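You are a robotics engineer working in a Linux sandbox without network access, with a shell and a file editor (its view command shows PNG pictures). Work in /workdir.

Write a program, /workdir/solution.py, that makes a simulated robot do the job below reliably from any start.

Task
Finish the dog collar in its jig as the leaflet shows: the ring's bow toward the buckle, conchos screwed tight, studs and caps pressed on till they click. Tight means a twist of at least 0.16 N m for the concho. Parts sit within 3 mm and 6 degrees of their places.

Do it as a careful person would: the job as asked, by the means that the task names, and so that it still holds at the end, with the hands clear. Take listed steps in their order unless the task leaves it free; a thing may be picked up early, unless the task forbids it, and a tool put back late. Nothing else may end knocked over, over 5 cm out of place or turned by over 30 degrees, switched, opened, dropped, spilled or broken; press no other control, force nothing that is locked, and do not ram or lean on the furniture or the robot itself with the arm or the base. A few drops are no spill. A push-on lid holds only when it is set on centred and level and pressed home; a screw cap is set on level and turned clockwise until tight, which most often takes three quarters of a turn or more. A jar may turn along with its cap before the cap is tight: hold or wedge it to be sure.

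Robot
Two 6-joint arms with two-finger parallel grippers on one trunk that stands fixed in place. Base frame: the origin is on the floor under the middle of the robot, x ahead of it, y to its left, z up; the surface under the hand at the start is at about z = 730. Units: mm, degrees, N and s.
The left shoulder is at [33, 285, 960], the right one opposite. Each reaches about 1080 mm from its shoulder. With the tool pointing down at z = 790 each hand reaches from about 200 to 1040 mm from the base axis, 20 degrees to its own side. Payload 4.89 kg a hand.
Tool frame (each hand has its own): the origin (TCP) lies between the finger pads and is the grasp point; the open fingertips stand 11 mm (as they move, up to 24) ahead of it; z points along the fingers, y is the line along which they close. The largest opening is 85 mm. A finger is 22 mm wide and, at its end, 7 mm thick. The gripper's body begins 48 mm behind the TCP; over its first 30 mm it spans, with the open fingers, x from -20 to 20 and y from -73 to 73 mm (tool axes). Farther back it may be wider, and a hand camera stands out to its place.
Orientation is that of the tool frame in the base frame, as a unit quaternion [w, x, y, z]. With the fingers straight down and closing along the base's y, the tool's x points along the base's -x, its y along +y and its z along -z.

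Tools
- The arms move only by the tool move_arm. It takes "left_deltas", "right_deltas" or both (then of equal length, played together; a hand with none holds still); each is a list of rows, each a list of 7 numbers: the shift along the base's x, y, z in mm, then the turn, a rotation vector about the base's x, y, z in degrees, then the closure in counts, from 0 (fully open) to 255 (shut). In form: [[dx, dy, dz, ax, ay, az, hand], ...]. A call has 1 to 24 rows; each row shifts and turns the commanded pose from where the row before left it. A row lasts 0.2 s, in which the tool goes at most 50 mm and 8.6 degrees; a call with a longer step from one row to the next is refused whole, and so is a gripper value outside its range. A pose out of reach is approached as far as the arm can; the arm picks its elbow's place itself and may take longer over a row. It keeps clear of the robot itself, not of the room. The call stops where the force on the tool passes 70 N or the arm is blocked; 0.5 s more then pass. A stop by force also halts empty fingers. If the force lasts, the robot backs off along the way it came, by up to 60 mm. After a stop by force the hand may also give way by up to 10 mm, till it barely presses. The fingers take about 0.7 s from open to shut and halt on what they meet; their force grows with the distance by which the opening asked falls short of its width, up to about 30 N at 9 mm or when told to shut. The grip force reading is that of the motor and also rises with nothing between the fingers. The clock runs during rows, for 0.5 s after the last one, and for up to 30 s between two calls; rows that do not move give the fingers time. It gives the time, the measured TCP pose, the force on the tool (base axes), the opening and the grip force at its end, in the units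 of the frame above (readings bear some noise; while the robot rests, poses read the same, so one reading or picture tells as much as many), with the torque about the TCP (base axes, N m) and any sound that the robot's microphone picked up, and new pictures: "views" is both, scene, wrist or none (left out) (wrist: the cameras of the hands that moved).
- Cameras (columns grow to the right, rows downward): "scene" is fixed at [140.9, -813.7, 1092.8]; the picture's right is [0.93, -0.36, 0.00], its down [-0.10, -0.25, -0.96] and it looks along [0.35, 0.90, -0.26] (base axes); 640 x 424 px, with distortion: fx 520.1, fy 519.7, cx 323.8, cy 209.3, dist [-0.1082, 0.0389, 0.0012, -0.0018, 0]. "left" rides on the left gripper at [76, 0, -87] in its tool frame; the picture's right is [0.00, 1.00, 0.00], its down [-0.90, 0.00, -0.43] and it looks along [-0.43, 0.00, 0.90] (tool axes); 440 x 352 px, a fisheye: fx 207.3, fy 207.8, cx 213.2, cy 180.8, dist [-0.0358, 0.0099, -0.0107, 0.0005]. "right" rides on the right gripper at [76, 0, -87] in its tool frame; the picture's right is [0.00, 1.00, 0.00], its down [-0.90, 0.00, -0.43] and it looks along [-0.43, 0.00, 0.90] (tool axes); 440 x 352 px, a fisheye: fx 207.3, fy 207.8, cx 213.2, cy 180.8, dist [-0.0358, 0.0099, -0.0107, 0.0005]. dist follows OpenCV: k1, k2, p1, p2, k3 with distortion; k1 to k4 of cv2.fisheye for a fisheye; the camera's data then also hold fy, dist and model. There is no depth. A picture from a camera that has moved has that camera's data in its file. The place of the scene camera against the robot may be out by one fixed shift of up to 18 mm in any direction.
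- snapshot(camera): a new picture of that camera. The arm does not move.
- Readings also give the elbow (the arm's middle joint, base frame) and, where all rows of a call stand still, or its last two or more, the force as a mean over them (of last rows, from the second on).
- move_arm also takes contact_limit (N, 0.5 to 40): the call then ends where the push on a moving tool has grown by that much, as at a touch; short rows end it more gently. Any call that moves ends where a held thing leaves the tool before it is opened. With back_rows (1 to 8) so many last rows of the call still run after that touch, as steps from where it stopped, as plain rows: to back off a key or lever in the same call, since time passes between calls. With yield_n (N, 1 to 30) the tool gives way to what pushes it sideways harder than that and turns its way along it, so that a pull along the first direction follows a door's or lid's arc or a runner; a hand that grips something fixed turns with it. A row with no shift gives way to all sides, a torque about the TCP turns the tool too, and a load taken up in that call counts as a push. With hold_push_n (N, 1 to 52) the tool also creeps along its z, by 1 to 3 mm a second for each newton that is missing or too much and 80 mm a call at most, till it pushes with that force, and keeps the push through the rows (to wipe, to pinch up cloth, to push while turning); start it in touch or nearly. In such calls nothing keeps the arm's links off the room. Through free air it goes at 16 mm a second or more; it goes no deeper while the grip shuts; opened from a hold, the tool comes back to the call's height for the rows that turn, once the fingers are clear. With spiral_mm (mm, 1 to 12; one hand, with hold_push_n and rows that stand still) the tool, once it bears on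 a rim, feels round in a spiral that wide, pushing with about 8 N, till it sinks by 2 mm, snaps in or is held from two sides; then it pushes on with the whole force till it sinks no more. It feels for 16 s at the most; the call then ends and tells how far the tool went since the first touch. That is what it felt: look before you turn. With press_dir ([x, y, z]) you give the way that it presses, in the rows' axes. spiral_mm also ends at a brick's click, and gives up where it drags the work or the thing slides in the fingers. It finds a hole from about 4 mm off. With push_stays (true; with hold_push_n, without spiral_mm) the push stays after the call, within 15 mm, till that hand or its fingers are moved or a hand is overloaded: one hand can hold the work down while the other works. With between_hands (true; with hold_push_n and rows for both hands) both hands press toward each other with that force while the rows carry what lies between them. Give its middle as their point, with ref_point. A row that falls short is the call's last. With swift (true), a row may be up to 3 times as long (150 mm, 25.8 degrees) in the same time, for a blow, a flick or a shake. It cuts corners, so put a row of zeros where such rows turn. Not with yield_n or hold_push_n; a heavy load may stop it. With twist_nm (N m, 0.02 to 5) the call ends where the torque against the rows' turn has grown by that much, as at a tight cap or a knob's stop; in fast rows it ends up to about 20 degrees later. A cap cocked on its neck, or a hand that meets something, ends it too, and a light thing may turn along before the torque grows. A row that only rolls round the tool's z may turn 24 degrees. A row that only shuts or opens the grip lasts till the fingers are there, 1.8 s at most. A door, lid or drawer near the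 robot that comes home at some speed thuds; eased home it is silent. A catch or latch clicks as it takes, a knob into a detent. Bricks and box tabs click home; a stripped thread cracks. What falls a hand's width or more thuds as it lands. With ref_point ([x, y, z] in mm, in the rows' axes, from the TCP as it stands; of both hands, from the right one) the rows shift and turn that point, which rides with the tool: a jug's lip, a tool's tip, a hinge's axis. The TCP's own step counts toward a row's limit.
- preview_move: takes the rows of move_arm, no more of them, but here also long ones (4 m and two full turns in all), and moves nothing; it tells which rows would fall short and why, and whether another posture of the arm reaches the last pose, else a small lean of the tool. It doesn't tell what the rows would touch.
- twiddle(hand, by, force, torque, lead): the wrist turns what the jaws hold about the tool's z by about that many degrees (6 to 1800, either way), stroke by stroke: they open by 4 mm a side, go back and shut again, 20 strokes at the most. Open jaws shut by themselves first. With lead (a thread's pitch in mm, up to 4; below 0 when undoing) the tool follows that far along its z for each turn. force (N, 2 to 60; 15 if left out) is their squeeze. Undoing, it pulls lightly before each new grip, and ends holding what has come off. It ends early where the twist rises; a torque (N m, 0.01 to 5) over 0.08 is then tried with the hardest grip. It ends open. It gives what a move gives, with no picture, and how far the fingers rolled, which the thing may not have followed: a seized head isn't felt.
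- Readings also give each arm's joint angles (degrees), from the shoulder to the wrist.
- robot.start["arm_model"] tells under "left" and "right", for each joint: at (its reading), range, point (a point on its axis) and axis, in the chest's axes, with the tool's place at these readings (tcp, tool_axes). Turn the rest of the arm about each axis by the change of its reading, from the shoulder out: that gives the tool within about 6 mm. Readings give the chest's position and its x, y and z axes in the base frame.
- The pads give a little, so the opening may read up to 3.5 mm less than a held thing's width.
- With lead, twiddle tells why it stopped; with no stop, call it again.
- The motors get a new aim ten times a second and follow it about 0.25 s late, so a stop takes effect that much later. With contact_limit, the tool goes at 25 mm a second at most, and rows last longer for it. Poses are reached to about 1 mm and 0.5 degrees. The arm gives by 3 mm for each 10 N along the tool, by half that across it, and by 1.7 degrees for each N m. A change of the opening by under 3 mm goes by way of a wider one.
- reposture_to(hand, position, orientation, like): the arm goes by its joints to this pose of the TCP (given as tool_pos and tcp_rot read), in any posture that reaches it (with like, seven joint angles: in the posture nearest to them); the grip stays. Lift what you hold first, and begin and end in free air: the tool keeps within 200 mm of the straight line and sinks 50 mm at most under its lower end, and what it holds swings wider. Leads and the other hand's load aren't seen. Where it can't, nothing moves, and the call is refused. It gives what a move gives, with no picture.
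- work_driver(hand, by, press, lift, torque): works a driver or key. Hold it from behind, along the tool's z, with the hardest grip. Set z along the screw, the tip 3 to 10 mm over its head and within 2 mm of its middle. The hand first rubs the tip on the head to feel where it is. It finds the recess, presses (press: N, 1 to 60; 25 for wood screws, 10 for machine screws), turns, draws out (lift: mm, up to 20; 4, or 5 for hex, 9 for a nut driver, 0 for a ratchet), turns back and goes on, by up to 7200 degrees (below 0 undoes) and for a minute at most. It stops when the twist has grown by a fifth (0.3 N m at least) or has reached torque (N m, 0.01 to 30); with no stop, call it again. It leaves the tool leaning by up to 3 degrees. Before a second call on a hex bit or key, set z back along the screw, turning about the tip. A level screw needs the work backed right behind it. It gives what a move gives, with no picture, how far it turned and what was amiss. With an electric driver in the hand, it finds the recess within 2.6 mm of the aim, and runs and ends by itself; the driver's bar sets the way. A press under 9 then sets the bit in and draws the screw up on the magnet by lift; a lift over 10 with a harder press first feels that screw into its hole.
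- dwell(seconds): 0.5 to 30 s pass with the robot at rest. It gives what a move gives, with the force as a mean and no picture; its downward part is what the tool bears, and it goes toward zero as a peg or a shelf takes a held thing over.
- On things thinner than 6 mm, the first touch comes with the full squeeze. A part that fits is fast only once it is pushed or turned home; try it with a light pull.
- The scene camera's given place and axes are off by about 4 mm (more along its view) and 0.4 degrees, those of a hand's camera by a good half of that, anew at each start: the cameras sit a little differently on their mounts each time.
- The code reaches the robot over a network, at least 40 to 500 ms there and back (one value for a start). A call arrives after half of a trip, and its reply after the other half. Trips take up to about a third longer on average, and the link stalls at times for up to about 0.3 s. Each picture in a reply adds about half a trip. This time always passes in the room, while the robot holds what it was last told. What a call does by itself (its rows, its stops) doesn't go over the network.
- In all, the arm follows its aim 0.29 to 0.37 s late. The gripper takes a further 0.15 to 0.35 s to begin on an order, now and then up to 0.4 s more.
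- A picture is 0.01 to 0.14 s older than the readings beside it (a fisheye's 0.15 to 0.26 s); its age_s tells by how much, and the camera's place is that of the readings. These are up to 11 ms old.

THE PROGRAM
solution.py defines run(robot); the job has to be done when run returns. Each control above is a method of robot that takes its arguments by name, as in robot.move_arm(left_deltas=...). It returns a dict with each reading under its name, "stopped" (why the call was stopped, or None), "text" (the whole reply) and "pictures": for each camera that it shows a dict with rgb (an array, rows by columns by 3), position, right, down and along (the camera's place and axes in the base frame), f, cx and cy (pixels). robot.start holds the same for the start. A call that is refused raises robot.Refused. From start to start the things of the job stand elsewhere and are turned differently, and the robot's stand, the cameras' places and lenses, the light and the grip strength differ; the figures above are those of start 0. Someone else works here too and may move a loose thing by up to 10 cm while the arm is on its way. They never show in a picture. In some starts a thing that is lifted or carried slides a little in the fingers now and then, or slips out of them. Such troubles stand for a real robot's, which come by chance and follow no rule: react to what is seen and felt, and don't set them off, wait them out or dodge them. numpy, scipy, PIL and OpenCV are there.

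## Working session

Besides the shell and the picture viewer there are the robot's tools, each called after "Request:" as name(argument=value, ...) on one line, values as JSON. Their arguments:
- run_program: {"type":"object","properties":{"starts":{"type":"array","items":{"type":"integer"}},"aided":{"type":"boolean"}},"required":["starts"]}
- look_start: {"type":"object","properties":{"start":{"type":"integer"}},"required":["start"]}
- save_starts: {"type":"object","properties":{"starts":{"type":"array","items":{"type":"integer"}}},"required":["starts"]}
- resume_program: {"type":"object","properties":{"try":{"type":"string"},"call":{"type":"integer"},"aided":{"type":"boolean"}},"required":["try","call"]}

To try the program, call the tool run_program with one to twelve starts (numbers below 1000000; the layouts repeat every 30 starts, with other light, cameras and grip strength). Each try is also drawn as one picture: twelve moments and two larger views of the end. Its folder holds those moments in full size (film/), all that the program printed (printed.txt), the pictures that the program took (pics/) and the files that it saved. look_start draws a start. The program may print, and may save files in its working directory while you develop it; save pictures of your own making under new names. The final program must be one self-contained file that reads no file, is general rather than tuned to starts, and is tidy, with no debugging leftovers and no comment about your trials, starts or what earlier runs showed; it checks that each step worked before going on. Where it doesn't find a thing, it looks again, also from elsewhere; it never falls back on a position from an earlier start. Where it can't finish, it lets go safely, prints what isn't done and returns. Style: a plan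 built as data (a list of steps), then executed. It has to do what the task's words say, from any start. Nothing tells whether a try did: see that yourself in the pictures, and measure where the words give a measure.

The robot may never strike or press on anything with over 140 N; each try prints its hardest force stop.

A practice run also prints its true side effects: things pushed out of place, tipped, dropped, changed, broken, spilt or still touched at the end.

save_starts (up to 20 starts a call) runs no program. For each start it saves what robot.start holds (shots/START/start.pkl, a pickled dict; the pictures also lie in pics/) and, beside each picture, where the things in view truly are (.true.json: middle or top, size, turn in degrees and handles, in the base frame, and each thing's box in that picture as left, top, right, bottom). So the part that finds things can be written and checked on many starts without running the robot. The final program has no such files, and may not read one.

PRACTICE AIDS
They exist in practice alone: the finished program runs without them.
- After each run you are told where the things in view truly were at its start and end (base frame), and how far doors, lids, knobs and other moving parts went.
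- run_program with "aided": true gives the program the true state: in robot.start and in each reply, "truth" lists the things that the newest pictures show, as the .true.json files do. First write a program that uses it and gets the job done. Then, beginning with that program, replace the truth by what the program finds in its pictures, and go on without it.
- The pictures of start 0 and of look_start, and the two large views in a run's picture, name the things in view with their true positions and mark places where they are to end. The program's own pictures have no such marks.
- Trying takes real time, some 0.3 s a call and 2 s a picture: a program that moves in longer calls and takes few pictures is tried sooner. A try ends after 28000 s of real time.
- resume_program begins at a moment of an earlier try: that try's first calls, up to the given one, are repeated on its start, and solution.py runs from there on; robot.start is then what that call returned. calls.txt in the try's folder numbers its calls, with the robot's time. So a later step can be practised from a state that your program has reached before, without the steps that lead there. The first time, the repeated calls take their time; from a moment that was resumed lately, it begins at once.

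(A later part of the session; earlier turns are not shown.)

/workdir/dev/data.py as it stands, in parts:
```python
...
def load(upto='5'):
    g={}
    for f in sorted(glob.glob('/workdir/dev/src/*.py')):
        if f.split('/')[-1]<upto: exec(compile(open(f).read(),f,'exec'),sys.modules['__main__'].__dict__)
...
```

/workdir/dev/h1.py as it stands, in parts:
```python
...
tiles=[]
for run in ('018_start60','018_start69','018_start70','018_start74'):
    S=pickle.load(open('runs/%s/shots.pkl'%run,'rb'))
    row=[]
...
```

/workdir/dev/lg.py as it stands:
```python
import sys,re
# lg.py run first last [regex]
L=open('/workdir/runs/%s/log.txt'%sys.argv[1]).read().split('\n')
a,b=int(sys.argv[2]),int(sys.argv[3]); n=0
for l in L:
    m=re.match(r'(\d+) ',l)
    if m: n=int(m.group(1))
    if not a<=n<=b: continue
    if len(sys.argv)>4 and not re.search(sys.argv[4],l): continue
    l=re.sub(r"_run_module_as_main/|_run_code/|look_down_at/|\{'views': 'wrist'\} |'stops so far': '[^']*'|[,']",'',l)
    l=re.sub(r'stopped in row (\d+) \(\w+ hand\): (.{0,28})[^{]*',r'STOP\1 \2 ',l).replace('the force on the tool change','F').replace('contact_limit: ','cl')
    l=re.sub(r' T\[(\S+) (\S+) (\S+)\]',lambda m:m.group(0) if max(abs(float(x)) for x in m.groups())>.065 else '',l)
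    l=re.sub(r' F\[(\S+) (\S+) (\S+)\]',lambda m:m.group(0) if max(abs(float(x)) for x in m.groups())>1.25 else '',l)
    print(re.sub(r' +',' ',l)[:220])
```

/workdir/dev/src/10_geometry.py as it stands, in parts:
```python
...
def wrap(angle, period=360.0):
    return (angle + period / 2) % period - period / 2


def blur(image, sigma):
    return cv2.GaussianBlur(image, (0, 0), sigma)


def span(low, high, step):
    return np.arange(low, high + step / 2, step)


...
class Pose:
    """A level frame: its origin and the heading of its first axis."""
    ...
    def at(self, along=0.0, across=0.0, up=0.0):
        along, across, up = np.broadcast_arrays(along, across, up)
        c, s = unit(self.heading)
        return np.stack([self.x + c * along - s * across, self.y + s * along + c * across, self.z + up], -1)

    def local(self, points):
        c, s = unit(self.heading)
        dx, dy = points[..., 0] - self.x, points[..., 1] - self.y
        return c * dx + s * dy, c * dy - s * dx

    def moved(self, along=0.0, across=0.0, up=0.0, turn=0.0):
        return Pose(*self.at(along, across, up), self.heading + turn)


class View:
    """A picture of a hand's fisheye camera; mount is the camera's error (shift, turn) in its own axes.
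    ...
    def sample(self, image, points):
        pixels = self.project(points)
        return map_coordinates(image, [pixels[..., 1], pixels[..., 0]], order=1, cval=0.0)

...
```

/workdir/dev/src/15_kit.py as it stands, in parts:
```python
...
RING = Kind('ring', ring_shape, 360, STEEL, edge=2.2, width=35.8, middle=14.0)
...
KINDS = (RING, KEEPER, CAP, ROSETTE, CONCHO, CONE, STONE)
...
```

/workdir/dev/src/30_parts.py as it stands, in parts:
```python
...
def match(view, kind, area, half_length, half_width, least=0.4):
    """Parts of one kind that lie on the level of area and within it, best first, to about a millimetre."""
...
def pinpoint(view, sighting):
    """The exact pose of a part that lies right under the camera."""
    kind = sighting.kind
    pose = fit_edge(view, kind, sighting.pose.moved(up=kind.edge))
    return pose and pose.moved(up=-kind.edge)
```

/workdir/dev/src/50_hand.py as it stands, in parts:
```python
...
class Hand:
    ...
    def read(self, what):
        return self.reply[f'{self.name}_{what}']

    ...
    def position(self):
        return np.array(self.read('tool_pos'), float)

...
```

```bash
cd /workdir; grep -E '^(121|122|123|124) ' runs/019_start2/log.txt | cut -c1-700; echo; grep -E '^[0-9]+ ' runs/018_start74/log.txt | tail -3 | cut -c1-400;  python3 dev/lg.py 019_start2 10 66 'STEP|TROUBLE|top|gripped|lifted|hover|heard|pinpoint|locate' | cut -c1-150; cat > dev/h2.py <<'E'
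import pickle, numpy as np, cv2, sys
tiles=[]
for a in sys.argv[2:]:
    run,idx=a.split(':')
    S=pickle.load(open('runs/%s/shots.pkl'%run,'rb'))
    for i in map(int,idx.split(',')):
        im=np.asarray(S[i][2]['rgb']).copy()
        im=cv2.resize(im[10:250,93:333],None,fx=1.4,fy=1.4,interpolation=cv2.INTER_CUBIC)
        cv2.putText(im,'%s %d'%(run[-7:],i),(2,12),0,0.45,(255,255,0),1); tiles.append(im)
n=4
while len(tiles)%n: tiles.append(tiles[0]*0)
sheet=np.vstack([np.hstack(tiles[i:i+n]) for i in range(0,len(tiles),n)])
cv2.imwrite(sys.argv[1],sheet[...,::-1]); print(sheet.shape)
E
python3 dev/h2.py pics/drop.png 019_start2:9,13,14,23,30,31,36,37 019_start3:9,10,11,12
```

```text
121 270.7 l _run_module_as_main/_run_code/exp_drop n1  p[358.0, 256.5, 777.2] e[-90.3, 0.1, 0.2] j6 -85 F[-2.5, 0.17, 7.65] T[0.01, 0.12, 0.03] w14.2 stopped in row 1 (left hand): the force on the tool passed its limit at 70 N (the readings are from  {'stops so far': '1, the hardest at 70 N', 'stopped in row 1 (left hand)': 'the force on the tool passed its limit at 70 N (the readings are from after the stop); the commanded pose is now the measured one'} 
122 272.4 l _run_code/exp_drop/release n1  p[357.5, 256.7, 777.0] e[-90.3, 0.1, 0.2] j6 -85 F[-0.08, 0.15, 0.22] T[0.01, 0.0, 0.02] w43.8  {'stops so far': '1, the hardest at 70 N'} 
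123 274.3 l _run_module_as_main/_run_code/exp_drop n5  p[357.6, 256.5, 815.1] e[-90.3, -0.2, -0.2] j6 -85 F[0.4, 0.6, -0.5] T[0.01, -0.01, 0.01] w43.8  {'stops so far': '1, the hardest at 70 N'} 
124 278.1 l _run_code/exp_drop/set_wrist n14  p[440.2, 400.3, 920.6] e[-89.9, -0.1, -0.1] j6 -108 F[-0.5, -0.2, 0.0] T[0.02, -0.03, 0.02] w43.8  {'stops so far': '1, the hardest at 70 N'} 

700 1419.9 r _run_code/pick/settle n1  p[270.9, -264.1, 778.1] e[89.7, -0.1, -0.1] j6 96 F[-0.06, -0.21, 0.01] T[-0.02, 0.03, 0.02] w24.1   
701 1421.6 r _run_module_as_main/_run_code/pick n1  p[270.8, -264.1, 778.3] e[89.7, -0.1, -0.1] j6 96 F[-0.24, 0.14, 0.43] T[-0.01, -0.01, 0.0] w13.8   
702 1426.8 r _run_module_as_main/_run_code/set_wrist n21  p[440.2, -399.7, 919.9] e[89.7, -0.1, -0.1] j6 73 F[0.0, -0.3, -0.4] T[0.01, 0.04, 0.0] w13.8   
 # hover [[0.93 0.00 0.00]]
 # heard 
18 57.6 l locate/look n8 p[378.4 -118.9 814.3] e[-90.2 0.0 -0.2] j6 -43 w43.0 PIC9
 # pinpoint <365.62 -22.63 744.76 h90.0>
19 59.9 l locate/look n6 p[366.1 -100.4 814.4] e[-90.2 0.0 -0.2] j6 -43 w43.0 PIC10
 # pinpoint <365.54 -22.47 744.76 h90.0>
 # hover [[0.84 5.00 0.00]]
22 68.5 l exp_drop n17 {cl3} p[366.0 -23.4 771.9] e[-90.2 0.1 -0.1] j6 -49 w0.0 STOP15 F {STOP15 "the force on the tool chang 
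 # top rosette 51.19 [-0.60 0.10 0.60]
27 76.1 l exp_drop n5 {cl4} p[365.2 -22.9 774.7] e[-90.2 0.3 0.0] j6 -49 F[-0.8 -0.2 1.4] w44.4 STOP4 F {STOP4 "the force on the tool chang 
 # gripped 0.00 53.05 [-0.31 0.03 0.44]
 # lifted 0.00
 # STEP concho
33 89.3 l locate/look n9 p[271.1 -80.6 813.7] e[-90.2 -0.6 -0.0] j6 -37 w36.2 PIC14
 # pinpoint <270.97 -3.38 752.76 h90.0>
 # hover [[1.00 0.00 0.00]]
 # heard 
43 109.3 l locate/look n8 p[309.4 -117.6 814.1] e[-90.2 -0.4 0.2] j6 -38 w36.4 PIC16
 # pinpoint <289.24 -21.29 744.76 h90.0>
44 111.6 l locate/look n6 p[289.5 -97.4 815.4] e[-90.2 -0.4 0.2] j6 -38 w36.4 PIC17
 # pinpoint <288.87 -21.15 744.76 h90.0>
 # hover [[0.96 5.00 0.00]]
47 119.0 l exp_drop n17 {cl3} p[289.1 -22.2 779.6] e[-90.2 -0.4 0.2] j6 -43 F[-1.5 -0.1 0.7] w0.0 STOP9 F {STOP9 "the force on the tool chang 
 # top concho 58.89 [-1.50 -0.10 0.70]
51 125.8 l exp_drop n5 {cl4} p[288.7 -20.8 775.9] e[-90.2 0.1 -0.1] j6 -43 w35.9 STOP3 F {STOP3 "the force on the tool chang 
 # gripped 0.00 58.70 [-1.28 0.87 6.34]
53 128.9 l exp_drop/look n7 p[288.8 -20.8 786.1] e[-90.2 0.2 0.0] j6 -43 w0.0 STOP4 the held thing left the tool {STOP4 the held thing left the tool 
 # TROUBLE the left arm did not get there: STOP4 the held thing left the tool 
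 # STEP cone
56 135.0 l locate/look n9 p[339.3 61.4 814.7] e[-90.2 0.1 -0.1] j6 -55 w22.9 PIC20
 # pinpoint <340.80 136.46 752.76 h90.0>
 # hover [[0.99 1.00 -1.00]]
 # heard 
66 154.6 l locate/look n8 p[379.5 22.8 814.2] e[-90.2 0.1 -0.1] j6 -54 w23.8 PIC22
 # pinpoint <363.10 114.89 744.76 h90.0>
(1008, 1344, 3)
```

View /workdir/pics/drop.png

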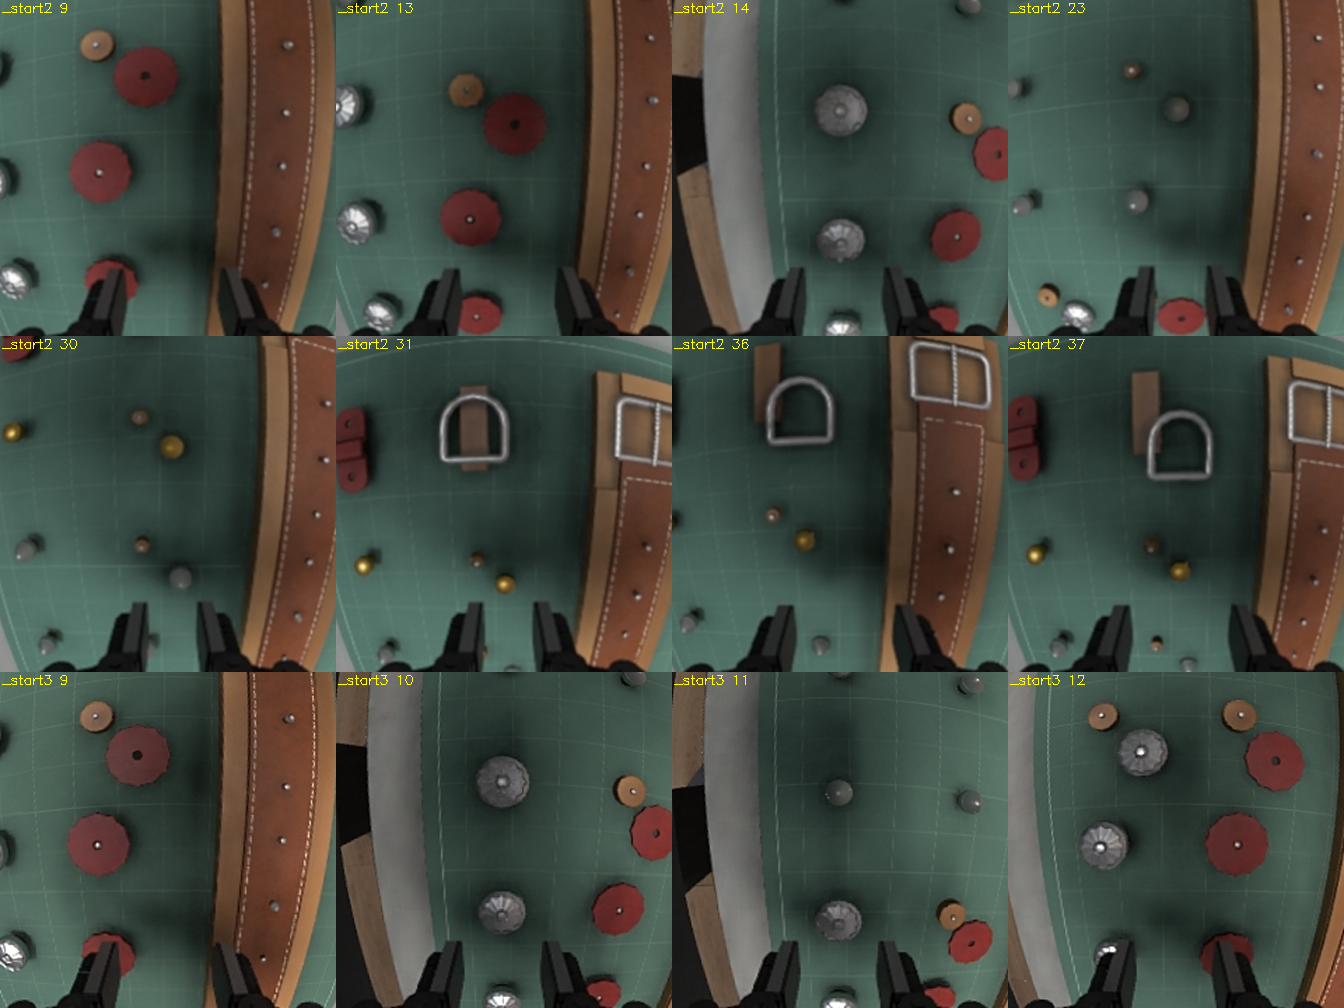

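```bash
cd /workdir; cat > dev/fk.py <<'E'
import pickle, numpy as np
from scipy.spatial.transform import Rotation as R
from scipy.optimize import least_squares
M=pickle.load(open('/workdir/shots/0/start.pkl','rb'))['arm_model']
def fk(h,q):
    m=M[h]; p=np.array(m['tcp']); A=np.array(m['tool_axes']).T
    for i in range(6,-1,-1):
        if i==2: continue
        r=R.from_rotvec(np.array(m['axis'][i])*(q[i]-m['at'][i]),degrees=True).as_matrix()
        p=r@(p-m['point'][i])+m['point'][i]; A=r@A
    return p+[0,0,960],A
DOWN=np.diag([-1.,1,-1])
def ik(h,p,yaw,like):
    T=R.from_euler('z',yaw,degrees=True).as_matrix()@DOWN
    def f(q):
        a,A=fk(h,q); return np.r_[a-p,200*R.from_matrix(A@T.T).as_rotvec(),q[2]]
    return least_squares(f,np.array(like,float)).x
PL=[-17,0,0,130,125,90,-107]; FL=[-17,18,0,104,-58,-90,73]
def path(h,a,b,p0,p1):
    P=np.array([fk(h,a+(b-a)*t)[0] for t in np.linspace(0,1,41)])
    d=np.array(p1,float)-p0; t=np.clip((P-p0)@d/max(d@d,1e-9),0,1)
    return np.linalg.norm(P-(p0+t[:,None]*d),axis=1).max(), min(p0[2],p1[2])-P[:,2].min(), P
if __name__=='__main__':
    np.set_printoptions(precision=0,suppress=True)
    for h,s in(('left',1),('right',-1)):
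        p=np.array([440,400*s,920.]); a=ik(h,p,-90*s,PL); b=ik(h,p,-90*s,FL); print(a,b)
        d,sink,P=path(h,a,b,p,p); print(d,sink); print(P[::5])
E
python3 dev/fk.py; grep -h 'reposture' runs/01[2-7]*/printed.txt | head -20 | cut -c1-250
```

```text
[ -18.   -9.    0.  133.  124.   90. -108.] [-18.  17.   0. 105. -58. -90.  72.]
286.37822594996743 7.65246283955571
[[ 440.  400.  920.]
 [ 403.  291.  922.]
 [ 396.  207.  979.]
 [ 439.  165. 1045.]
 [ 514.  170. 1073.]
 [ 578.  209. 1044.]
 [ 588.  268.  979.]
 [ 534.  333.  922.]
 [ 440.  400.  920.]]
[ -18.   -9.   -0.  133.  124.   90. -108.] [-18.  17.   0. 105. -58. -90.  72.]
286.32090047239177 7.636668468904759
[[ 440. -400.  920.]
 [ 403. -291.  922.]
 [ 396. -207.  979.]
 [ 439. -165. 1044.]
 [ 514. -170. 1073.]
 [ 577. -209. 1045.]
 [ 588. -268.  979.]
 [ 534. -333.  922.]
 [ 440. -400.  920.]]
```

```bash
cd /workdir; cat > dev/fk2.py <<'E'
from fk import *
np.set_printoptions(precision=0,suppress=True)
rng=np.random.default_rng(0)
A=[];B=[]
for x in (300,380,460,540):
  for y in (100,200,300,400,500):
    for z in (880,960,1040,1120):
        p=np.array([x,y,z],float); d=np.hypot(x-60,y-420)
        if 340<d: 
            a=ik('left',p,-90,PL); 
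            if np.linalg.norm(fk('left',a)[0]-p)<1: A.append((p,a))
        if 240<d<520:
            b=ik('left',p,-90,FL)
            if np.linalg.norm(fk('left',b)[0]-p)<1 and b[4]>-64: B.append((p,b))
print(len(A),len(B))
res=[]
for p,a in A:
    for q,b in B:
        P=np.array([fk('left',a+(b-a)*t)[0] for t in np.linspace(0,1,9)])
        d=q-p; t=np.clip((P-p)@d/max(d@d,1e-9),0,1)
        res.append((np.linalg.norm(P-(p+t[:,None]*d),axis=1).max(), min(p[2],q[2])-P[:,2].min(),p,q,a,b))
res.sort(key=lambda r:r[0])
for r in res[:25]: print('%.0f %.0f'%r[:2],*r[2:])
E
cd dev; time python3 fk2.py
```

```text
56 25
129 0 [ 460.  100. 1120.] [300. 400. 880.] [ 23.   0.  -0.  93.  93.  90. -66.] [-29.   1.   0. 131. -48. -90.  61.]
131 0 [ 540.  200. 1120.] [380. 500. 960.] [ 10.   3.   0.  91.  93.  90. -80.] [-38.   7.   0. 110. -63. -90.  52.]
131 -0 [ 540.  200. 1040.] [380. 500. 880.] [ 10.   4.  -0. 101. 105.  90. -80.] [-38.  14.  -0. 116. -50. -90.  52.]
132 0 [ 540.  100. 1120.] [300. 400. 880.] [ 20.   9.  -0.  83.  93.  90. -70.] [-29.   1.   0. 131. -48. -90.  61.]
133 0 [ 540.  300. 1120.] [300. 500. 880.] [ -2.  -2.   0.  95.  93.  90. -92.] [-50.   3.   0. 129. -48. -90.  40.]
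134 0 [ 540.  100. 1120.] [460. 400. 880.] [ 20.   9.  -0.  83.  93.  90. -70.] [-17.  22.  -0. 104. -54. -90.  73.]
135 0 [ 460.  100. 1040.] [380. 400. 880.] [ 23.   2.   0. 103. 105.  90. -66.] [-21.  12.   0. 118. -50. -90.  69.]
135 -0 [ 460.  100. 1120.] [380. 400. 960.] [ 23.   0.  -0.  93.  93.  90. -66.] [-21.   6.   0. 112. -63. -90.  69.]
136 0 [ 540.  200. 1040.] [300. 500. 960.] [ 10.   4.  -0. 101. 105.  90. -80.] [-50.  -4.  -0. 122. -62. -90.  40.]
136 -0 [ 460.  100. 1040.] [300. 400. 880.] [ 23.   2.   0. 103. 105.  90. -66.] [-29.   1.   0. 131. -48. -90.  61.]
137 0 [540. 200. 960.] [300. 500. 880.] [ 10.   8.   0. 109. 117.  90. -80.] [-50.   3.   0. 129. -48. -90.  40.]
137 0 [380. 100. 960.] [300. 400. 880.] [ 28.  -2.  -0. 120. 118.  90. -62.] [-29.   1.   0. 131. -48. -90.  61.]
138 -0 [ 460.  100. 1120.] [300. 400. 960.] [ 23.   0.  -0.  93.  93.  90. -66.] [-29.  -6.  -0. 124. -63. -90.  61.]
138 -0 [ 380.  100. 1040.] [300. 400. 960.] [ 28.  -6.  -0. 111. 105.  90. -62.] [-29.  -6.  -0. 124. -63. -90.  61.]
138 0 [ 460.  300. 1040.] [300. 500. 880.] [ -2. -12.  -0. 115. 104.  90. -92.] [-50.   3.   0. 129. -48. -90.  40.]
138 -0 [540. 200. 960.] [380. 500. 880.] [ 10.   8.   0. 109. 117.  90. -80.] [-38.  14.  -0. 116. -50. -90.  52.]
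138 0 [ 540.  200. 1040.] [380. 500. 960.] [ 10.   4.  -0. 101. 105.  90. -80.] [-38.   7.   0. 110. -63. -90.  52.]
138 0 [ 460.  300. 1120.] [300. 500. 960.] [ -2. -13.   0. 105.  92.  90. -92.] [-50.  -4.  -0. 122. -62. -90.  40.]
139 0 [ 540.  100. 1120.] [380. 400. 880.] [ 20.   9.  -0.  83.  93.  90. -70.] [-21.  12.   0. 118. -50. -90.  69.]
139 -0 [ 540.  100. 1040.] [540. 400. 880.] [ 20.  11.  -0.  93. 104.  90. -70.] [-14.  32.   0.  89. -59. -90.  76.]
140 -0 [ 540.  100. 1040.] [460. 400. 880.] [ 20.  11.  -0.  93. 104.  90. -70.] [-17.  22.  -0. 104. -54. -90.  73.]
140 0 [ 460.  100. 1120.] [380. 400. 880.] [ 23.   0.  -0.  93.  93.  90. -66.] [-21.  12.   0. 118. -50. -90.  69.]
140 -0 [ 380.  100. 1120.] [300. 400. 960.] [ 28.  -8.   0. 101.  93.  90. -62.] [-29.  -6.  -0. 124. -63. -90.  61.]
140 0 [ 540.  200. 1120.] [300. 500. 960.] [ 10.   3.   0.  91.  93.  90. -80.] [-50.  -4.  -0. 122. -62. -90.  40.]
140 0 [ 540.  300. 1040.] [300. 500. 880.] [ -2.  -0.   0. 105. 105.  90. -92.] [-50.   3.   0. 129. -48. -90.  40.]
real	0m9.791s
user	0m9.425s
sys	0m0.163s
```

```bash
cd /workdir; cat > dev/seen.py <<'E'
import re, pickle, glob, numpy as np
exec(''.join(open(f).read() for f in sorted(glob.glob('/workdir/dev/src/*.py'))))
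def sightings(run):
    """(kind, who, view, pose, pic index) for each pinpoint in a run's log"""
    S=pickle.load(open('/workdir/runs/%s/shots.pkl'%run,'rb')); mounts={}; kind=None; pic=None
    for l in open('/workdir/runs/%s/log.txt'%run):
        m=re.search(r'PIC(\d+)',l)
        if m: pic=int(m.group(1))
        m=re.search(r'# calibrate \[\[([^\]]*)\] (\S+)',l)
        if m: mounts[S[pic][1]]=np.array(m.group(1).split(),float)
        m=re.search(r'# STEP (.*?)( at|$)',l)
        if m: kind=next(k for k in KINDS if k.name==m.group(1))
        m=re.search(r'# pinpoint <(\S+) (\S+) (\S+) h(\S+)>',l)
        if m: yield kind,S[pic][0],View(S[pic][2],mounts[S[pic][1]]),Pose(*map(float,m.groups())),pic
E
cat > dev/k1.py <<'E'
from seen import *
import collections
D=collections.defaultdict(list)
g=np.stack(np.meshgrid(span(-40,40,1),span(-40,40,1)),-1)
for run in ('018_start60','018_start69','018_start70','018_start74','019_start1','019_start2','019_start3'):
    for kind,who,v,pose,pic in sightings(run):
        d=kind.shape(g[...,0],g[...,1]); P=pose.at(g[...,0],g[...,1],kind.edge)
        r,b,l=(v.sample(blur(c,.6),P) for c in (v.red,v.blue,v.light))
        i=d<-1.2; o=(d>2.5)&(d<6)
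        D[kind.name,'check' in who].append([np.median(r[i]),np.median(b[i]),np.exp(np.median(l[i])),np.median(r[o]),np.median(b[o]),np.exp(np.median(l[o]))])
np.set_printoptions(precision=2,suppress=True,linewidth=200)
for k in sorted(D):
    a=np.array(D[k]); print(k,len(a),'min',a.min(0),'max',a.max(0))
S=pickle.load(open('/workdir/runs/019_start3/shots.pkl','rb'))
for i in (7,9,10,12):
    v=View(S[i][2])
    for name,p in (('ros',(350,-4,756)),('ros mat',(372,-26,748)),('ros2',(350,-74,756)),('jig',(408,-40,760)),('strap',(428,-20,761)),('ped',(344,-4,753))):
        print(i,name,np.round([v.sample(blur(c,1),np.array([p],float))[0] for c in (v.red,v.blue)],2),end='; ')
    print()
E
cd dev; python3 k1.py
```

```text
('concho', False) 23 min [ 0.26  0.06 65.39 -0.01 -0.01 41.29] max [  0.32   0.12 106.82   0.01   0.01  72.06]
('concho', True) 12 min [ 0.29  0.07 66.51  0.67 -0.15 26.87] max [ 0.33  0.1  92.23  0.78 -0.05 37.17]
('cone', False) 38 min [ 0.18 -0.02 57.74 -0.02 -0.21 26.45] max [ 0.37  0.06 79.78  0.78  0.01 69.19]
('cone', True) 10 min [ 0.34  0.02 63.33  0.61 -0.21 29.7 ] max [ 0.4   0.04 79.13  0.78 -0.04 61.3 ]
('keeper', False) 6 min [ 0.82  0.08 31.33  0.    0.01 49.94] max [ 0.96  0.1  50.89  0.01  0.01 65.44]
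('keeper', True) 3 min [ 0.81  0.09 45.77  0.5   0.02 58.3 ] max [ 0.82  0.11 61.21  0.54  0.03 66.71]
('ring', False) 6 min [ 0.28  0.07 91.96  0.01 -0.01 43.19] max [  0.31   0.09 119.58   0.02  -0.    57.52]
('ring', True) 4 min [ 0.3   0.07 89.23  0.57 -0.11 40.3 ] max [  0.32   0.09 128.19   0.63  -0.05  58.53]
('rivet cap', False) 24 min [ 0.49 -0.66 68.71 -0.01 -0.01 27.34] max [ 0.53 -0.61 96.53  0.79  0.07 83.64]
('rivet cap', True) 6 min [ 0.53 -0.64 86.82  0.64  0.04 39.33] max [ 0.54 -0.62 97.97  0.68  0.08 60.28]
('rosette', False) 20 min [ 0.81  0.05 22.41 -0.   -0.01 43.67] max [ 1.13  0.1  60.02  0.01  0.   77.95]
('rosette', True) 14 min [ 0.81  0.04 22.48  0.59 -0.2  35.26] max [ 1.12  0.09 58.89  0.73 -0.07 73.46]
('stone', False) 18 min [-0.55  0.13 60.4  -0.01 -0.1  27.53] max [ -0.28   0.17 101.19   0.7    0.01  72.21]
('stone', True) 7 min [-0.5   0.14 65.48  0.74 -0.23 26.94] max [-0.28  0.16 83.4   0.79 -0.15 36.61]
7 ros [0.9  0.09]; 7 ros mat [-0.   -0.01]; 7 ros2 [1.03 0.08]; 7 jig [ 0.61 -0.26]; 7 strap [ 0.78 -0.25]; 7 ped [0.91 0.1 ]; 
9 ros [ 0.11 -0.04]; 9 ros mat [0.78 0.09]; 9 ros2 [0.82 0.1 ]; 9 jig [ 0.53 -0.13]; 9 strap [ 0.73 -0.18]; 9 ped [ 0.5  -0.08]; 
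10 ros [ 0.01 -0.  ]; 10 ros mat [1.08 0.02]; 10 ros2 [1.11 0.04]; 10 jig [ 0.61 -0.31]; 10 strap [ 0.81 -0.29]; 10 ped [ 0.57 -0.2 ]; 
12 ros [ 0.   -0.01]; 12 ros mat [1.01 0.04]; 12 ros2 [1.02 0.06]; 12 jig [ 0.61 -0.27]; 12 strap [ 0.79 -0.28]; 12 ped [ 0.58 -0.19]; 
```

```bash
cd /workdir/dev; python3 - <<'E'
from fk import *
np.set_printoptions(precision=1,suppress=True)
for z in (815,790,775):
    for d in (540,560,580,600,620):
        p=np.array([60+d*.66,-420+d*.751,z]); print(z,d,ik('right',p,90,[30,30,0,90,-60,-90,120]))
for z in (815,775):
    for d in (270,280,290,300,320):
        p=np.array([60+d*.9,-420+d*.436,z]); print(z,d,ik('right',p,90,[0,0,0,150,150,90,-90]))
E
grep -h -i 'short\|reach' ../runs/01[0-7]*/printed.txt | head -30 | cut -c1-260
```

```text
815 540 [ 34.3  43.5   0.   79.1 -57.4 -90.  124.3]
815 560 [ 34.8  46.    0.   74.5 -59.6 -90.  124.8]
815 580 [ 35.3  48.5   0.   69.6 -61.9 -90.  125.3]
815 600 [ 35.8  51.2   0.   64.4 -64.4 -90.  125.8]
815 620 [ 36.2  54.1  -0.   58.8 -67.1 -90.  126.2]
790 540 [ 34.3  45.4  -0.   79.8 -54.8 -90.  124.3]
790 560 [ 34.8  47.8   0.   75.2 -57.  -90.  124.8]
790 580 [ 35.3  50.3  -0.   70.4 -59.4 -90.  125.3]
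790 600 [ 35.8  52.9   0.   65.2 -61.9 -90.  125.8]
790 620 [ 36.2  55.7   0.   59.7 -64.7 -90.  126.2]
775 540 [ 34.3  46.6   0.   80.1 -53.2 -90.  124.3]
775 560 [ 34.8  49.   -0.   75.5 -55.5 -90.  124.8]
775 580 [ 35.3  51.4   0.   70.7 -57.9 -90.  125.3]
775 600 [ 35.8  53.9  -0.   65.6 -60.5 -90.  125.8]
775 620 [ 36.2  56.7   0.   60.1 -63.3 -90.  126.2]
815 270 [ -3.9 -13.1   0.  157.  144.   90.  -93.9]
815 280 [ -2.7 -10.8   0.  155.7 144.8  90.  -92.7]
815 290 [ -1.7  -8.8   0.  154.3 145.5  90.  -91.7]
815 300 [ -0.7  -6.9  -0.  152.9 146.   90.  -90.7]
815 320 [  1.1  -3.4  -0.  150.  146.6  90.  -88.9]
775 270 [ -3.9  -0.1  -0.  159.9 159.9  90.  -93.9]
775 280 [ -2.7   1.4  -0.  158.4 159.8  90.  -92.7]
775 290 [ -1.7   2.8   0.  156.8 159.6  90.  -91.7]
775 300 [ -0.7   4.1   0.  155.3 159.4  90.  -90.7]
775 320 [  1.1   6.5  -0.  152.2 158.7  90.  -88.9]
```

```bash
cd /workdir; grep -l preview runs/*/solution.py; for r in 006_start0 007_start0 008_start0; do echo == $r; head -c 1500 runs/$r/printed.txt; done
```

```text
runs/008_start0/solution.py
runs/009_start0/solution.py
runs/009_start10/solution.py
runs/010_start0/solution.py
== 006_start0
B-150 t 60.1 pos [442.1, -216.8, 799.4] rot [  0.     0.14 126.61] F [-0.4, -0.6, -0.8] T [0.05, 0.05, -0.01] w 85.2 g 0.1 stop None
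B-80 t 61.0 pos [443.5, -216.5, 799.6] rot [  0.     0.71 127.12] F [-1.0, 0.0, -0.3] T [0.0, 0.0, -0.01] w 85.2 g 0.0 stop None
B-10 t 62.0 pos [443.8, -215.0, 799.4] rot [  0.     0.71 127.12] F [0.0, 0.3, 0.2] T [0.01, -0.01, 0.01] w 85.2 g 0.0 stop None
B60 t 62.9 pos [444.0, -213.9, 799.5] rot [  0.     0.71 127.12] F [-0.3, 0.0, -0.4] T [0.01, -0.01, -0.02] w 85.2 g 0.0 stop None
B130 t 63.8 pos [444.8, -212.2, 799.3] rot [  0.     0.71 127.12] F [-0.1, 0.4, -0.8] T [0.06, 0.02, 0.03] w 85.2 g 0.1 stop None
B200 t 64.7 pos [445.6, -210.0, 799.4] rot [  0.57   1.42 127.63] F [0.5, -0.9, -0.3] T [-0.03, -0.01, 0.01] w 85.2 g 0.0 stop None
 t 69.4 pos [384.0, 101.2, 800.7] rot [-0.34 -0.23  0.  ] F [-0.3, 1.5, 1.0] T [0.01, -0.03, 0.01] w 0.0 g 24.0 stop None
 t 70.5 pos [385.1, 100.8, 779.4] rot [-0.23  0.34  0.  ] F [-0.2, -0.1, -0.5] T [0.01, -0.01, 0.02] w 0.0 g 24.1 stop None
touch t 73.7 pos [385.3, 99.6, 768.8] rot [-0.23  0.34  0.  ] F [0.0, -0.8, -0.6] T [0.02, -0.04, 0.01] w 0.0 g 24.0 stop stopped in row 13 (left hand): the force on the tool changed by as much as was asked; the commanded pose now lies on the row's line, as far along as the tool got
time_s: 73.7
left_tool_pos: [385.3, 99.6, 768.8]
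left_tcp_rot: [-0.003, 0.0, 1.0, -0.002]
left_ft_force: [0.0, -0.8, -0.6]
left_torque: [0.02, -0.04, 0.01]
left_gripper_width: 0.0
left_g== 007_start0
ring at 5 t 12.5 pos [339.0, 274.3, 776.4] F [-0.4, 0.6, -0.6] T [0.0, -0.04, 0.0] w 44.9 g 0.0  {}
ring shut t 15.4 pos [339.0, 274.3, 776.5] F [0.09, -0.12, 0.15] T [0.02, 0.02, -0.01] w 34.0 g 29.9  {}
ring up t 17.3 pos [338.7, 272.9, 800.0] F [-0.36, -0.35, -0.01] T [-0.01, 0.0, 0.01] w 34.0 g 29.9  {}
ring touch t 29.2 pos [435.0, 217.2, 784.9] F [-0.1, 0.8, 0.3] T [-0.01, -0.01, -0.03] w 34.0 g 29.4 stopped in row 9 (left hand): the force on the tool changed by as much as was asked; the c {'stopped in row 9 (left hand)': "the force on the tool changed by as much as was asked; the commanded pose now lies on the row's line, as far along as the tool got"}
ring open t 30.7 pos [435.0, 217.0, 784.9] F [0.05, -0.08, -0.14] T [0.05, 0.01, -0.02] w 43.4 g 0.2  {}
keeper at 5 t 41.1 pos [273.2, 275.3, 811.6] F [-0.9, 0.7, -1.0] T [-0.03, -0.01, 0.0] w 30.7 g 0.0  {'left hand out of reach, approached as far as the arm can': "row 1 (row 1: the arm would meet the robot's body; short by 34.0 mm and 0.0 degrees)"}
keeper shut t 43.7 pos [273.2, 275.3, 811.6] F [0.1, 0.14, 0.06] T [0.03, -0.01, -0.01] w 0.0 g 24.0  {}
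keeper up t 45.5 pos [272.8, 275.4, 836.0] F [-0.22, 0.03, 0.03] T [0.01, 0.02, -0.03] w 0.0 g 24.0  {}
keeper touch t 57.4 pos [435.1, 205.8, 789.7] F [0.4, 0.0, 0.4] T [-0.01, 0.01, 0.03] w 0.0 g 24.0 stopped in row 12 (left hand): the force on the tool changed by as much as was asked; the  {'stopped in row 12 (left hand)': "the force on the tool changed by as much as== 008_start0
{'stopped': None, 'text': "left hand would fall short: row 1 (row 1: the arm would meet the robot's body; short by 21.0 mm and 0.0 degrees; no clear posture reaches the last pose from here; it does with the tool turned by [0.0, 15.0, 0.0] degrees about the base axes)", 'left hand would fall short': "row 1 (row 1: the arm would meet the robot's body; short by 21.0 mm and 0.0 degrees; no clear posture reaches the last pose from here; it does with the tool turned by [0.0, 15.0, 0.0] degrees about the base axes)", 'truth': [{'name': 'dee ring', 'centre': [340.0, 281.0, 755.0], 'size': [39.0, 37.0, 6.0], 'yaw': -90.0, 'tilt': 0, 'foot_top_z': [752.0, 758.0]}, {'name': 'ring keeper', 'centre': [270.0, 276.0, 757.0], 'size': [50.0, 20.0, 8.0], 'yaw': -90.0, 'tilt': 0, 'foot_top_z': [753.0, 761.0]}, {'name': 'leather rosette', 'centre': [340.0, -4.0, 754.0], 'size': [35.0, 33.0, 3.0], 'yaw': -90.0, 'tilt': 0, 'foot_top_z': [753.0, 756.0]}, {'name': 'leather rosette', 'centre': [340.0, -74.0, 754.0], 'size': [35.0, 33.0, 3.0], 'yaw': -90.0, 'tilt': 0, 'foot_top_z': [753.0, 756.0]}, {'name': 'leather rosette', 'centre': [340.0, -144.0, 754.0], 'size': [35.0, 33.0, 3.0], 'yaw': -90.0, 'tilt': 0, 'foot_top_z': [753.0, 756.0]}, {'name': 'rivet cap', 'centre': [340.0, 206.0, 757.0], 'size': [12.0, 11.0, 8.0], 'yaw': -90.0, 'tilt': 0, 'foot_top_z': [753.0, 761.0]}, {'name': 'rivet cap', 'centre': [270.0, 206.0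, 757.0], 'size': [12.0, 11.0, 8.0], 'yaw': -90.0, 'tilt': 0, 'foot_top_z': [753.0
```

```bash
cd /workdir; cut -c1-200 runs/009_start0/printed.txt | head -30; echo; cut -c1-200 runs/010_start0/printed.txt | head -50; grep -n -A28 'def run' runs/010_start0/solution.py | head -60
```

```text
park t 4.5 pos [398.5, 650.6, 999.9] F [-0.2, -0.4, 0.2] T [-0.02, -0.01, 0.01] w 85.2 g 0.0  {}
park t 7.2 pos [397.9, -649.5, 1001.1] F [-0.7, 0.1, -0.9] T [-0.01, 0.01, 0.0] w 85.2 g 0.0  {}
left -90
270   arm2  arm2  arm2    ok    ok    ok    ok    ok body3 body2 body2
320   arm3    ok    ok    ok    ok    ok    ok    ok    ok    ok body3
440     ok    ok    ok    ok    ok    ok    ok    ok    ok    ok    ok
540     X2    ok    ok    ok    ok    ok    ok    ok    ok    ok    ok
left 0
270   arm2  arm2  arm2    ok    ok    ok    ok    ok body3 body2 body2
320   arm2  arm2  arm2    ok    ok    ok    ok    ok    ok    ok body3
440     ok    ok    ok    ok    ok    ok    ok    ok    ok    ok    ok
540     X2    ok    ok    ok    ok    ok    ok    ok    ok    ok    ok
left 90
270   arm2  arm2  arm2    ok    ok    ok    ok    ok body3 body2 body2
320   arm3    ok    ok    ok    ok    ok    ok    ok    ok    ok body3
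440     ok    ok    ok    ok    ok    ok    ok    ok    ok    ok    ok
540     X2    ok    ok    ok    ok    ok    ok    ok    ok    ok    ok
right -90
270  body2 body2 body3    ok    ok    ok    ok    ok  arm2  arm2  arm2
320  body3    ok    ok    ok    ok    ok    ok    ok    ok    ok  arm3
440     ok    ok    ok    ok    ok    ok    ok    ok    ok    ok    ok
540     ok    ok    ok    ok    ok    ok    ok    ok    ok    ok    X2
right 0
270  body2 body2 body3    ok    ok    ok    ok    ok  arm2  arm2  arm2
320  body3    ok    ok    ok    ok    ok    ok    ok  arm2  arm2  arm2
440     ok    ok    ok    ok    ok    ok    ok    ok    ok    ok    ok
540     ok    ok    ok    ok    ok    ok    ok    ok    ok    ok    X2
right 90
270  body2 body2 body3    ok    ok    ok    ok    ok  arm2  arm2  arm2
320  body3    ok    ok    ok    ok    ok    ok    ok    ok    ok  arm3

[-2.6, -19.3, 0.0, 126.8, 107.6, 89.9, -2.6]
ok [400, 300, 1000] 90 time_s: 6.2
left_tool_pos: [399.9, 300.0, 1000.3]
left_tcp_rot: [0.0, 0.708, -0.706, -0.001]
left_ft_force: [1.2, 0.0, 0.2]
left_torque: [0.0, -0.02, 0.01]
left_gripper_width: 85.2
left_grasp_force: 0.1
left_joint angles: [-2.4, -19.0, 0.0, 126.7, 107.6, 90.1, 87.8]
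left_elbow: [-78.4, 407.5, 1362.1]
right_tool_pos: [449.6, -448.2, 1014.7]
right_tcp_rot: [0.0, 0.0, 1.0, 0.0]
right_ft_force: [-0.2, -0.7, 0.5]
right_torque: [0.0, 0.02, 0.01]
right_gripper_width: 85.2
right_grasp_force: 0.0
right_joint angles: [-24.2, -14.8, 0.0, 121.7, 106.9, 90.0, -24.2]
right_elbow: [-34.2, -370.1, 1367.8]
chest position: [0.0, -0.0, 960.1]
chest axes: [[1.0, 0.0, -0.0001], [0.0, 1.0, 0.0], [0.0001, 0.0, 1.0]]
ok [400, 300, 1000] -90 time_s: 10.5
left_tool_pos: [400.0, 299.7, 1000.3]
left_tcp_rot: [0.001, 0.707, 0.707, -0.002]
left_ft_force: [-0.1, 0.4, 0.7]
left_torque: [-0.04, 0.02, 0.0]
left_gripper_width: 85.2
left_grasp_force: 0.1
left_joint angles: [-2.5, -19.1, 0.0, 126.7, 107.6, 89.9, -92.5]
left_elbow: [-78.4, 407.5, 1362.1]
right_tool_pos: [449.5, -448.2, 1014.8]
right_tcp_rot: [0.0, 0.0, 1.0, 0.0]
right_ft_force: [0.0, -0.4, 0.7]
right_torque: [-0.01, 0.02, -0.01]
right_gripper_width: 85.2
right_grasp_force: 0.0
right_joint angles: [-24.2, -14.8, 0.0, 121.7, 106.9, 90.0, -24.2]
right_elbow: [-34.2, -370.1, 1367.8]
chest position: [-0.1, -0.0, 960.1]
chest axes: [[1.0, 0.0, 0.0], [0.0, 1.0, 0.0], [0.0, 0.0, 1.0]]
ok [400, 300, 1000] 0 time_s: 13.1
left_tool_pos: [399.7, 299.8, 1000.2]
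left_tcp_rot: [0.002, 0.0, 1.0, 0.0]
left_ft_force: [0.7, 0.7, -0.4]
left_torque: [-0.01, -0.02, 0.01]
left_gripper_width: 85.2
left_grasp_force: 0.0
left_joint angles: [-2.4, -19.2, 0.0, 126.9, 107.9, 90.0, -2.4]
left_elbow: [-79.3, 406.5, 1362.5]
right_tool_pos: [449.5, -448.2, 1014.8]
right_tcp_rot: [0.0, 0.0, 1.0, 0.0]
116:def run(robot):
117-    L = X(robot, 'left'); R = X(robot, 'right')
118-    R.go([450, -450, 1015])
119-    done = False
120-    for p in ([400, 300, 1000], [400, 300, 1100], [380, 420, 1000], [450, 420, 950]):
121-        L.go(p, DOWN)
122-        j = L.last['left_joint angles']; print(j)
123-        for yaw in (90, -90, 0, 180):
124-            like = [j[0], 20, 0, 100, -55, -90, (j[6] + yaw + 180 + 180) % 360 - 180]
125-            try:
126-                L.last = robot.reposture_to(hand='left', position=p, orientation=quat(Rz(yaw) @ DOWN), like=like)
127-                print('ok', p, yaw, L.last['text'])
128-                if L.last['left_joint angles'][5] < 0: done = True; break
129-            except robot.Refused as e:
130-                print('refused', p, yaw, e)
131-        if done: break
132-    h = L
133-    h.go([400, 250, 880]); h.log('flipped'); print(h.last['left_joint angles'])
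134-    for turn in (0, 180, -180, 90, -90):
135-        print(h.n, 'yaw', yaw + turn)
136-        for x in (200, 270, 320, 440, 540):
137-            line = ''
138-            for y in (-100, 0, 136, 206, 276, 381, 440):
139-                d = np.array([x, y, 830]) - h.pos
140-                r = robot.preview_move(**{h.n + '_deltas': [[0, 0, 0, 0, 0, turn / 2, 0]] * 2 + [[*d, 0, 0, 0, 0], [0, 0, -62, 0, 0, 0, 0]]})
141-                m = r.get(h.n + ' hand would fall short')
142-                line += '%8s' % ('ok' if m is None else ('body' if 'body' in m else 'arm' if 'other arm' in m else 'self' if 'itself' in m else 'j' + m[m.find('joint') + 6] + '_') + m[4])
143-            print(x, line)
```

```bash
cd /workdir/dev; cat > k2.py <<'E'
from seen import *
import sys
for run in sys.argv[1:]:
    S=pickle.load(open('/workdir/runs/%s/shots.pkl'%run,'rb')); mounts={}; strap=None; step=''
    print(run)
    for l in open('/workdir/runs/%s/log.txt'%run):
        m=re.search(r'# calibrate \[\[([^\]]*)\] (\S+)',l)
        if m: mounts[S[pic][1]]=np.array(m.group(1).split(),float)
        m=re.search(r'# STEP (.*)',l)
        if m: step=m.group(1)
        m=re.search(r'# fit_strap <(\S+) (\S+) (\S+) h(\S+)>',l)
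        if m: strap=Pose(*map(float,m.groups()))
        m=re.search(r'PIC(\d+)',l)
        if m:
            pic=int(m.group(1))
            if strap and S[pic][1] in mounts and ('check' in S[pic][0] or 'place' in S[pic][0]):
                v=View(S[pic][2],mounts[S[pic][1]]); t=strap.moved(210)
                if np.linalg.norm(v.position[:2]-t.at(14)[:2])<65:
                    n=match(v,RING,t,8,8,least=0.1)
                    p=n and pinpoint(v,n[0])
                    print(' ',step,S[pic][0].split('/')[-3],n and round(n[0].score,2),p and np.round([*t.local(p.xy),*t.local(p.at(14)),wrap(p.heading-t.heading)],1))
E
python3 k2.py 018_start60 018_start69 018_start70 018_start74; cd ..; python3 dev/lg.py 018_start74 10 72 'STEP|lower|release|check|origin' | cut -c1-170
```

```text
018_start60
  ring at +210 mm check 0.91 [-0.1  0.7 13.9  0.4 -1.3]
  keeper at +210 mm locate_place 0.9 [-0.1  0.4 13.9  0.2 -1.1]
  keeper at +210 mm check 0.77 [ 0.9  1.3 14.9  1.  -1.2]
  rivet cap at +225.5 mm locate_place 0.78 [ 0.7  1.1 14.7  0.9 -0.8]
  rivet cap at +225.5 mm check 0.77 [ 0.6  0.7 14.6  0.4 -1.3]
  rivet cap at +194.5 mm locate_place 0.75 [ 0.9  0.4 14.9  0.2 -0.5]
  rivet cap at +194.5 mm check 0.76 [ 0.5  0.4 14.5  0.2 -0.7]
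  cone at +164 mm locate_place 0.36 None
018_start69
  ring at +210 mm check 0.95 [ 0.5 -0.3 14.4 -0.8 -2.1]
  keeper at +210 mm locate_place 0.93 [ 0.4 -0.1 14.4 -0.6 -2.2]
  keeper at +210 mm check 0.8 [ 1.7 -1.  15.7 -1.3 -1.3]
  rivet cap at +225.5 mm locate_place 0.8 [ 1.6 -0.6 15.6 -1.  -1.8]
  rivet cap at +225.5 mm locate_place 0.76 [ 1.1 -0.  15.1 -0.3 -1.2]
  rivet cap at +225.5 mm locate_place 0.78 [-5.7 -0.5  8.3 -0.9 -1.8]
  cone at +164 mm locate_place 0.53 [ 2.5  0.3 16.5 -0.1 -1.7]
  cone at +164 mm check 0.54 [ 2.6 -0.9 16.6 -1.4 -2.3]
018_start70
  ring at +210 mm check 0.96 [-0.8  0.8 13.2  0.5 -1. ]
  keeper at +210 mm locate_place 0.97 [-0.8  0.9 13.2  0.7 -1. ]
  keeper at +210 mm check 0.81 [-0.5  0.8 13.5  0.6 -0.8]
  rivet cap at +225.5 mm locate_place 0.81 [-0.7  1.  13.3  0.8 -1. ]
  rivet cap at +225.5 mm check 0.81 [-0.3  0.9 13.7  0.8 -0.6]
  rivet cap at +194.5 mm locate_place 0.8 [-0.2  0.9 13.8  0.8 -0.3]
  rivet cap at +194.5 mm check 0.8 [-0.1  1.5 13.9  1.2 -1.1]
  cone at +164 mm locate_place 0.46 [-3.1 -0.3 10.9 -0.3 -0.1]
  cone at +164 mm check 0.53 None
018_start74
  ring at +210 mm check 0.92 [-0.2  1.  13.8  0.3 -2.9]
  keeper at +210 mm locate_place 0.88 [-0.1  0.5 13.9  0.3 -0.8]
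  keeper at +210 mm check 0.77 [ 0.3  0.5 14.3  0.1 -1.6]
  rivet cap at +225.5 mm locate_place 0.75 [ 0.1  0.7 14.1  0.2 -2. ]
  rivet cap at +225.5 mm check 0.77 [-0.1 -0.2 13.9 -0.8 -2.5]
  rivet cap at +194.5 mm locate_place 0.74 [ 0.1 -0.2 14.1 -0.6 -1.5]
  rivet cap at +194.5 mm check 0.74 [-0.2  0.5 13.8  0.1 -1.3]
  cone at +164 mm locate_place 0.57 [ 1.  -1.2 14.9 -2.4 -4.8]
  cone at +164 mm check 0.65 [ 0.9 -1.2 14.8 -2.2 -4.2]
 # origin [-9.52 -0.15 22.25]
18 63.7 l set_on/lower n9 {cl5} p[434.7 166.0 784.9] e[-90.0 -0.1 0.1] j6 -73 w33.6 
 # lowered [0 0] 0.93 [0.46 0.07]
19 65.4 l release n1 p[434.7 166.0 784.9] e[-90.0 -0.1 0.1] j6 -73 w43.6 
20 68.8 l check/look n12 p[435.2 94.1 815.3] e[-90.0 -0.1 0.1] j6 -65 w43.6 PIC10
 # check 0.92 [-0.15 1.04 -2.93]
 # STEP keeper at +210 mm
 # origin [-0.03 0.39 27.39]
34 110.6 l set_on/lower n10 {cl5} p[434.2 156.1 789.9] e[-90.0 0.0 0.2] j6 108 F[-1.3 0.0 1.6] w20.0 
 # lowered [0 0] 0.80 [0.11 0.51]
35 112.2 l release n1 p[434.4 156.3 789.4] e[-90.5 -0.0 0.2] j6 108 F[0.05 0.02 1.51] w28.7 
36 115.7 l check/look n12 p[435.0 81.2 815.4] e[-90.5 -0.0 0.2] j6 116 w28.7 PIC14
 # check 0.75 [0.43 0.58 0.61]
 # STEP rivet cap at +225.5 mm
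 # origin [-2.91 -0.09 25.78]
47 144.4 l set_on/lower n9 {cl5} p[434.9 174.8 791.4] e[-90.0 -0.1 0.2] j6 106 w11.2 STOP9 F {STOP9 "the force on the tool chang 
 # lowered [0 0] 3.90 [0.08 -0.74]
48 146.5 l press/lower n9 {cl10} p[435.3 174.7 790.5] e[-90.0 -0.1 0.2] j6 106 w11.2 STOP6 F {heard: snap STOP6 "the force on the tool chang 
49 147.9 l release n1 p[435.3 174.7 790.4] e[-90.0 -0.1 0.2] j6 106 w20.8 
50 151.4 l check/look n12 p[435.0 95.5 813.1] e[-90.0 0.2 -0.3] j6 115 w20.8 PIC18
 # check 0.95 [-0.10 -0.99 0.00]
 # STEP rivet cap at +194.5 mm
 # origin [3.70 0.61 24.97]
67 189.3 l set_on/lower n8 {cl5} p[434.9 137.1 790.6] e[-90.0 0.2 -0.3] j6 110 w11.1 STOP8 F {STOP8 "the force on the tool chang 
 # lowered [0 0] 3.90 [-0.22 -0.14]
68 191.3 l press/lower n9 {cl10} p[434.6 137.3 789.3] e[-90.0 0.2 -0.3] j6 110 w11.1 STOP6 F {heard: snap STOP6 "the force on the tool chang 
69 193.0 l release n1 p[434.6 137.3 789.3] e[-90.0 0.2 -0.3] j6 110 w20.6 
70 196.5 l check/look n12 p[435.0 64.3 814.4] e[-90.0 0.0 0.2] j6 118 w20.6 PIC22
 # check 0.94 [-0.25 0.18 0.00]
 # STEP rosette at +100 mm
```

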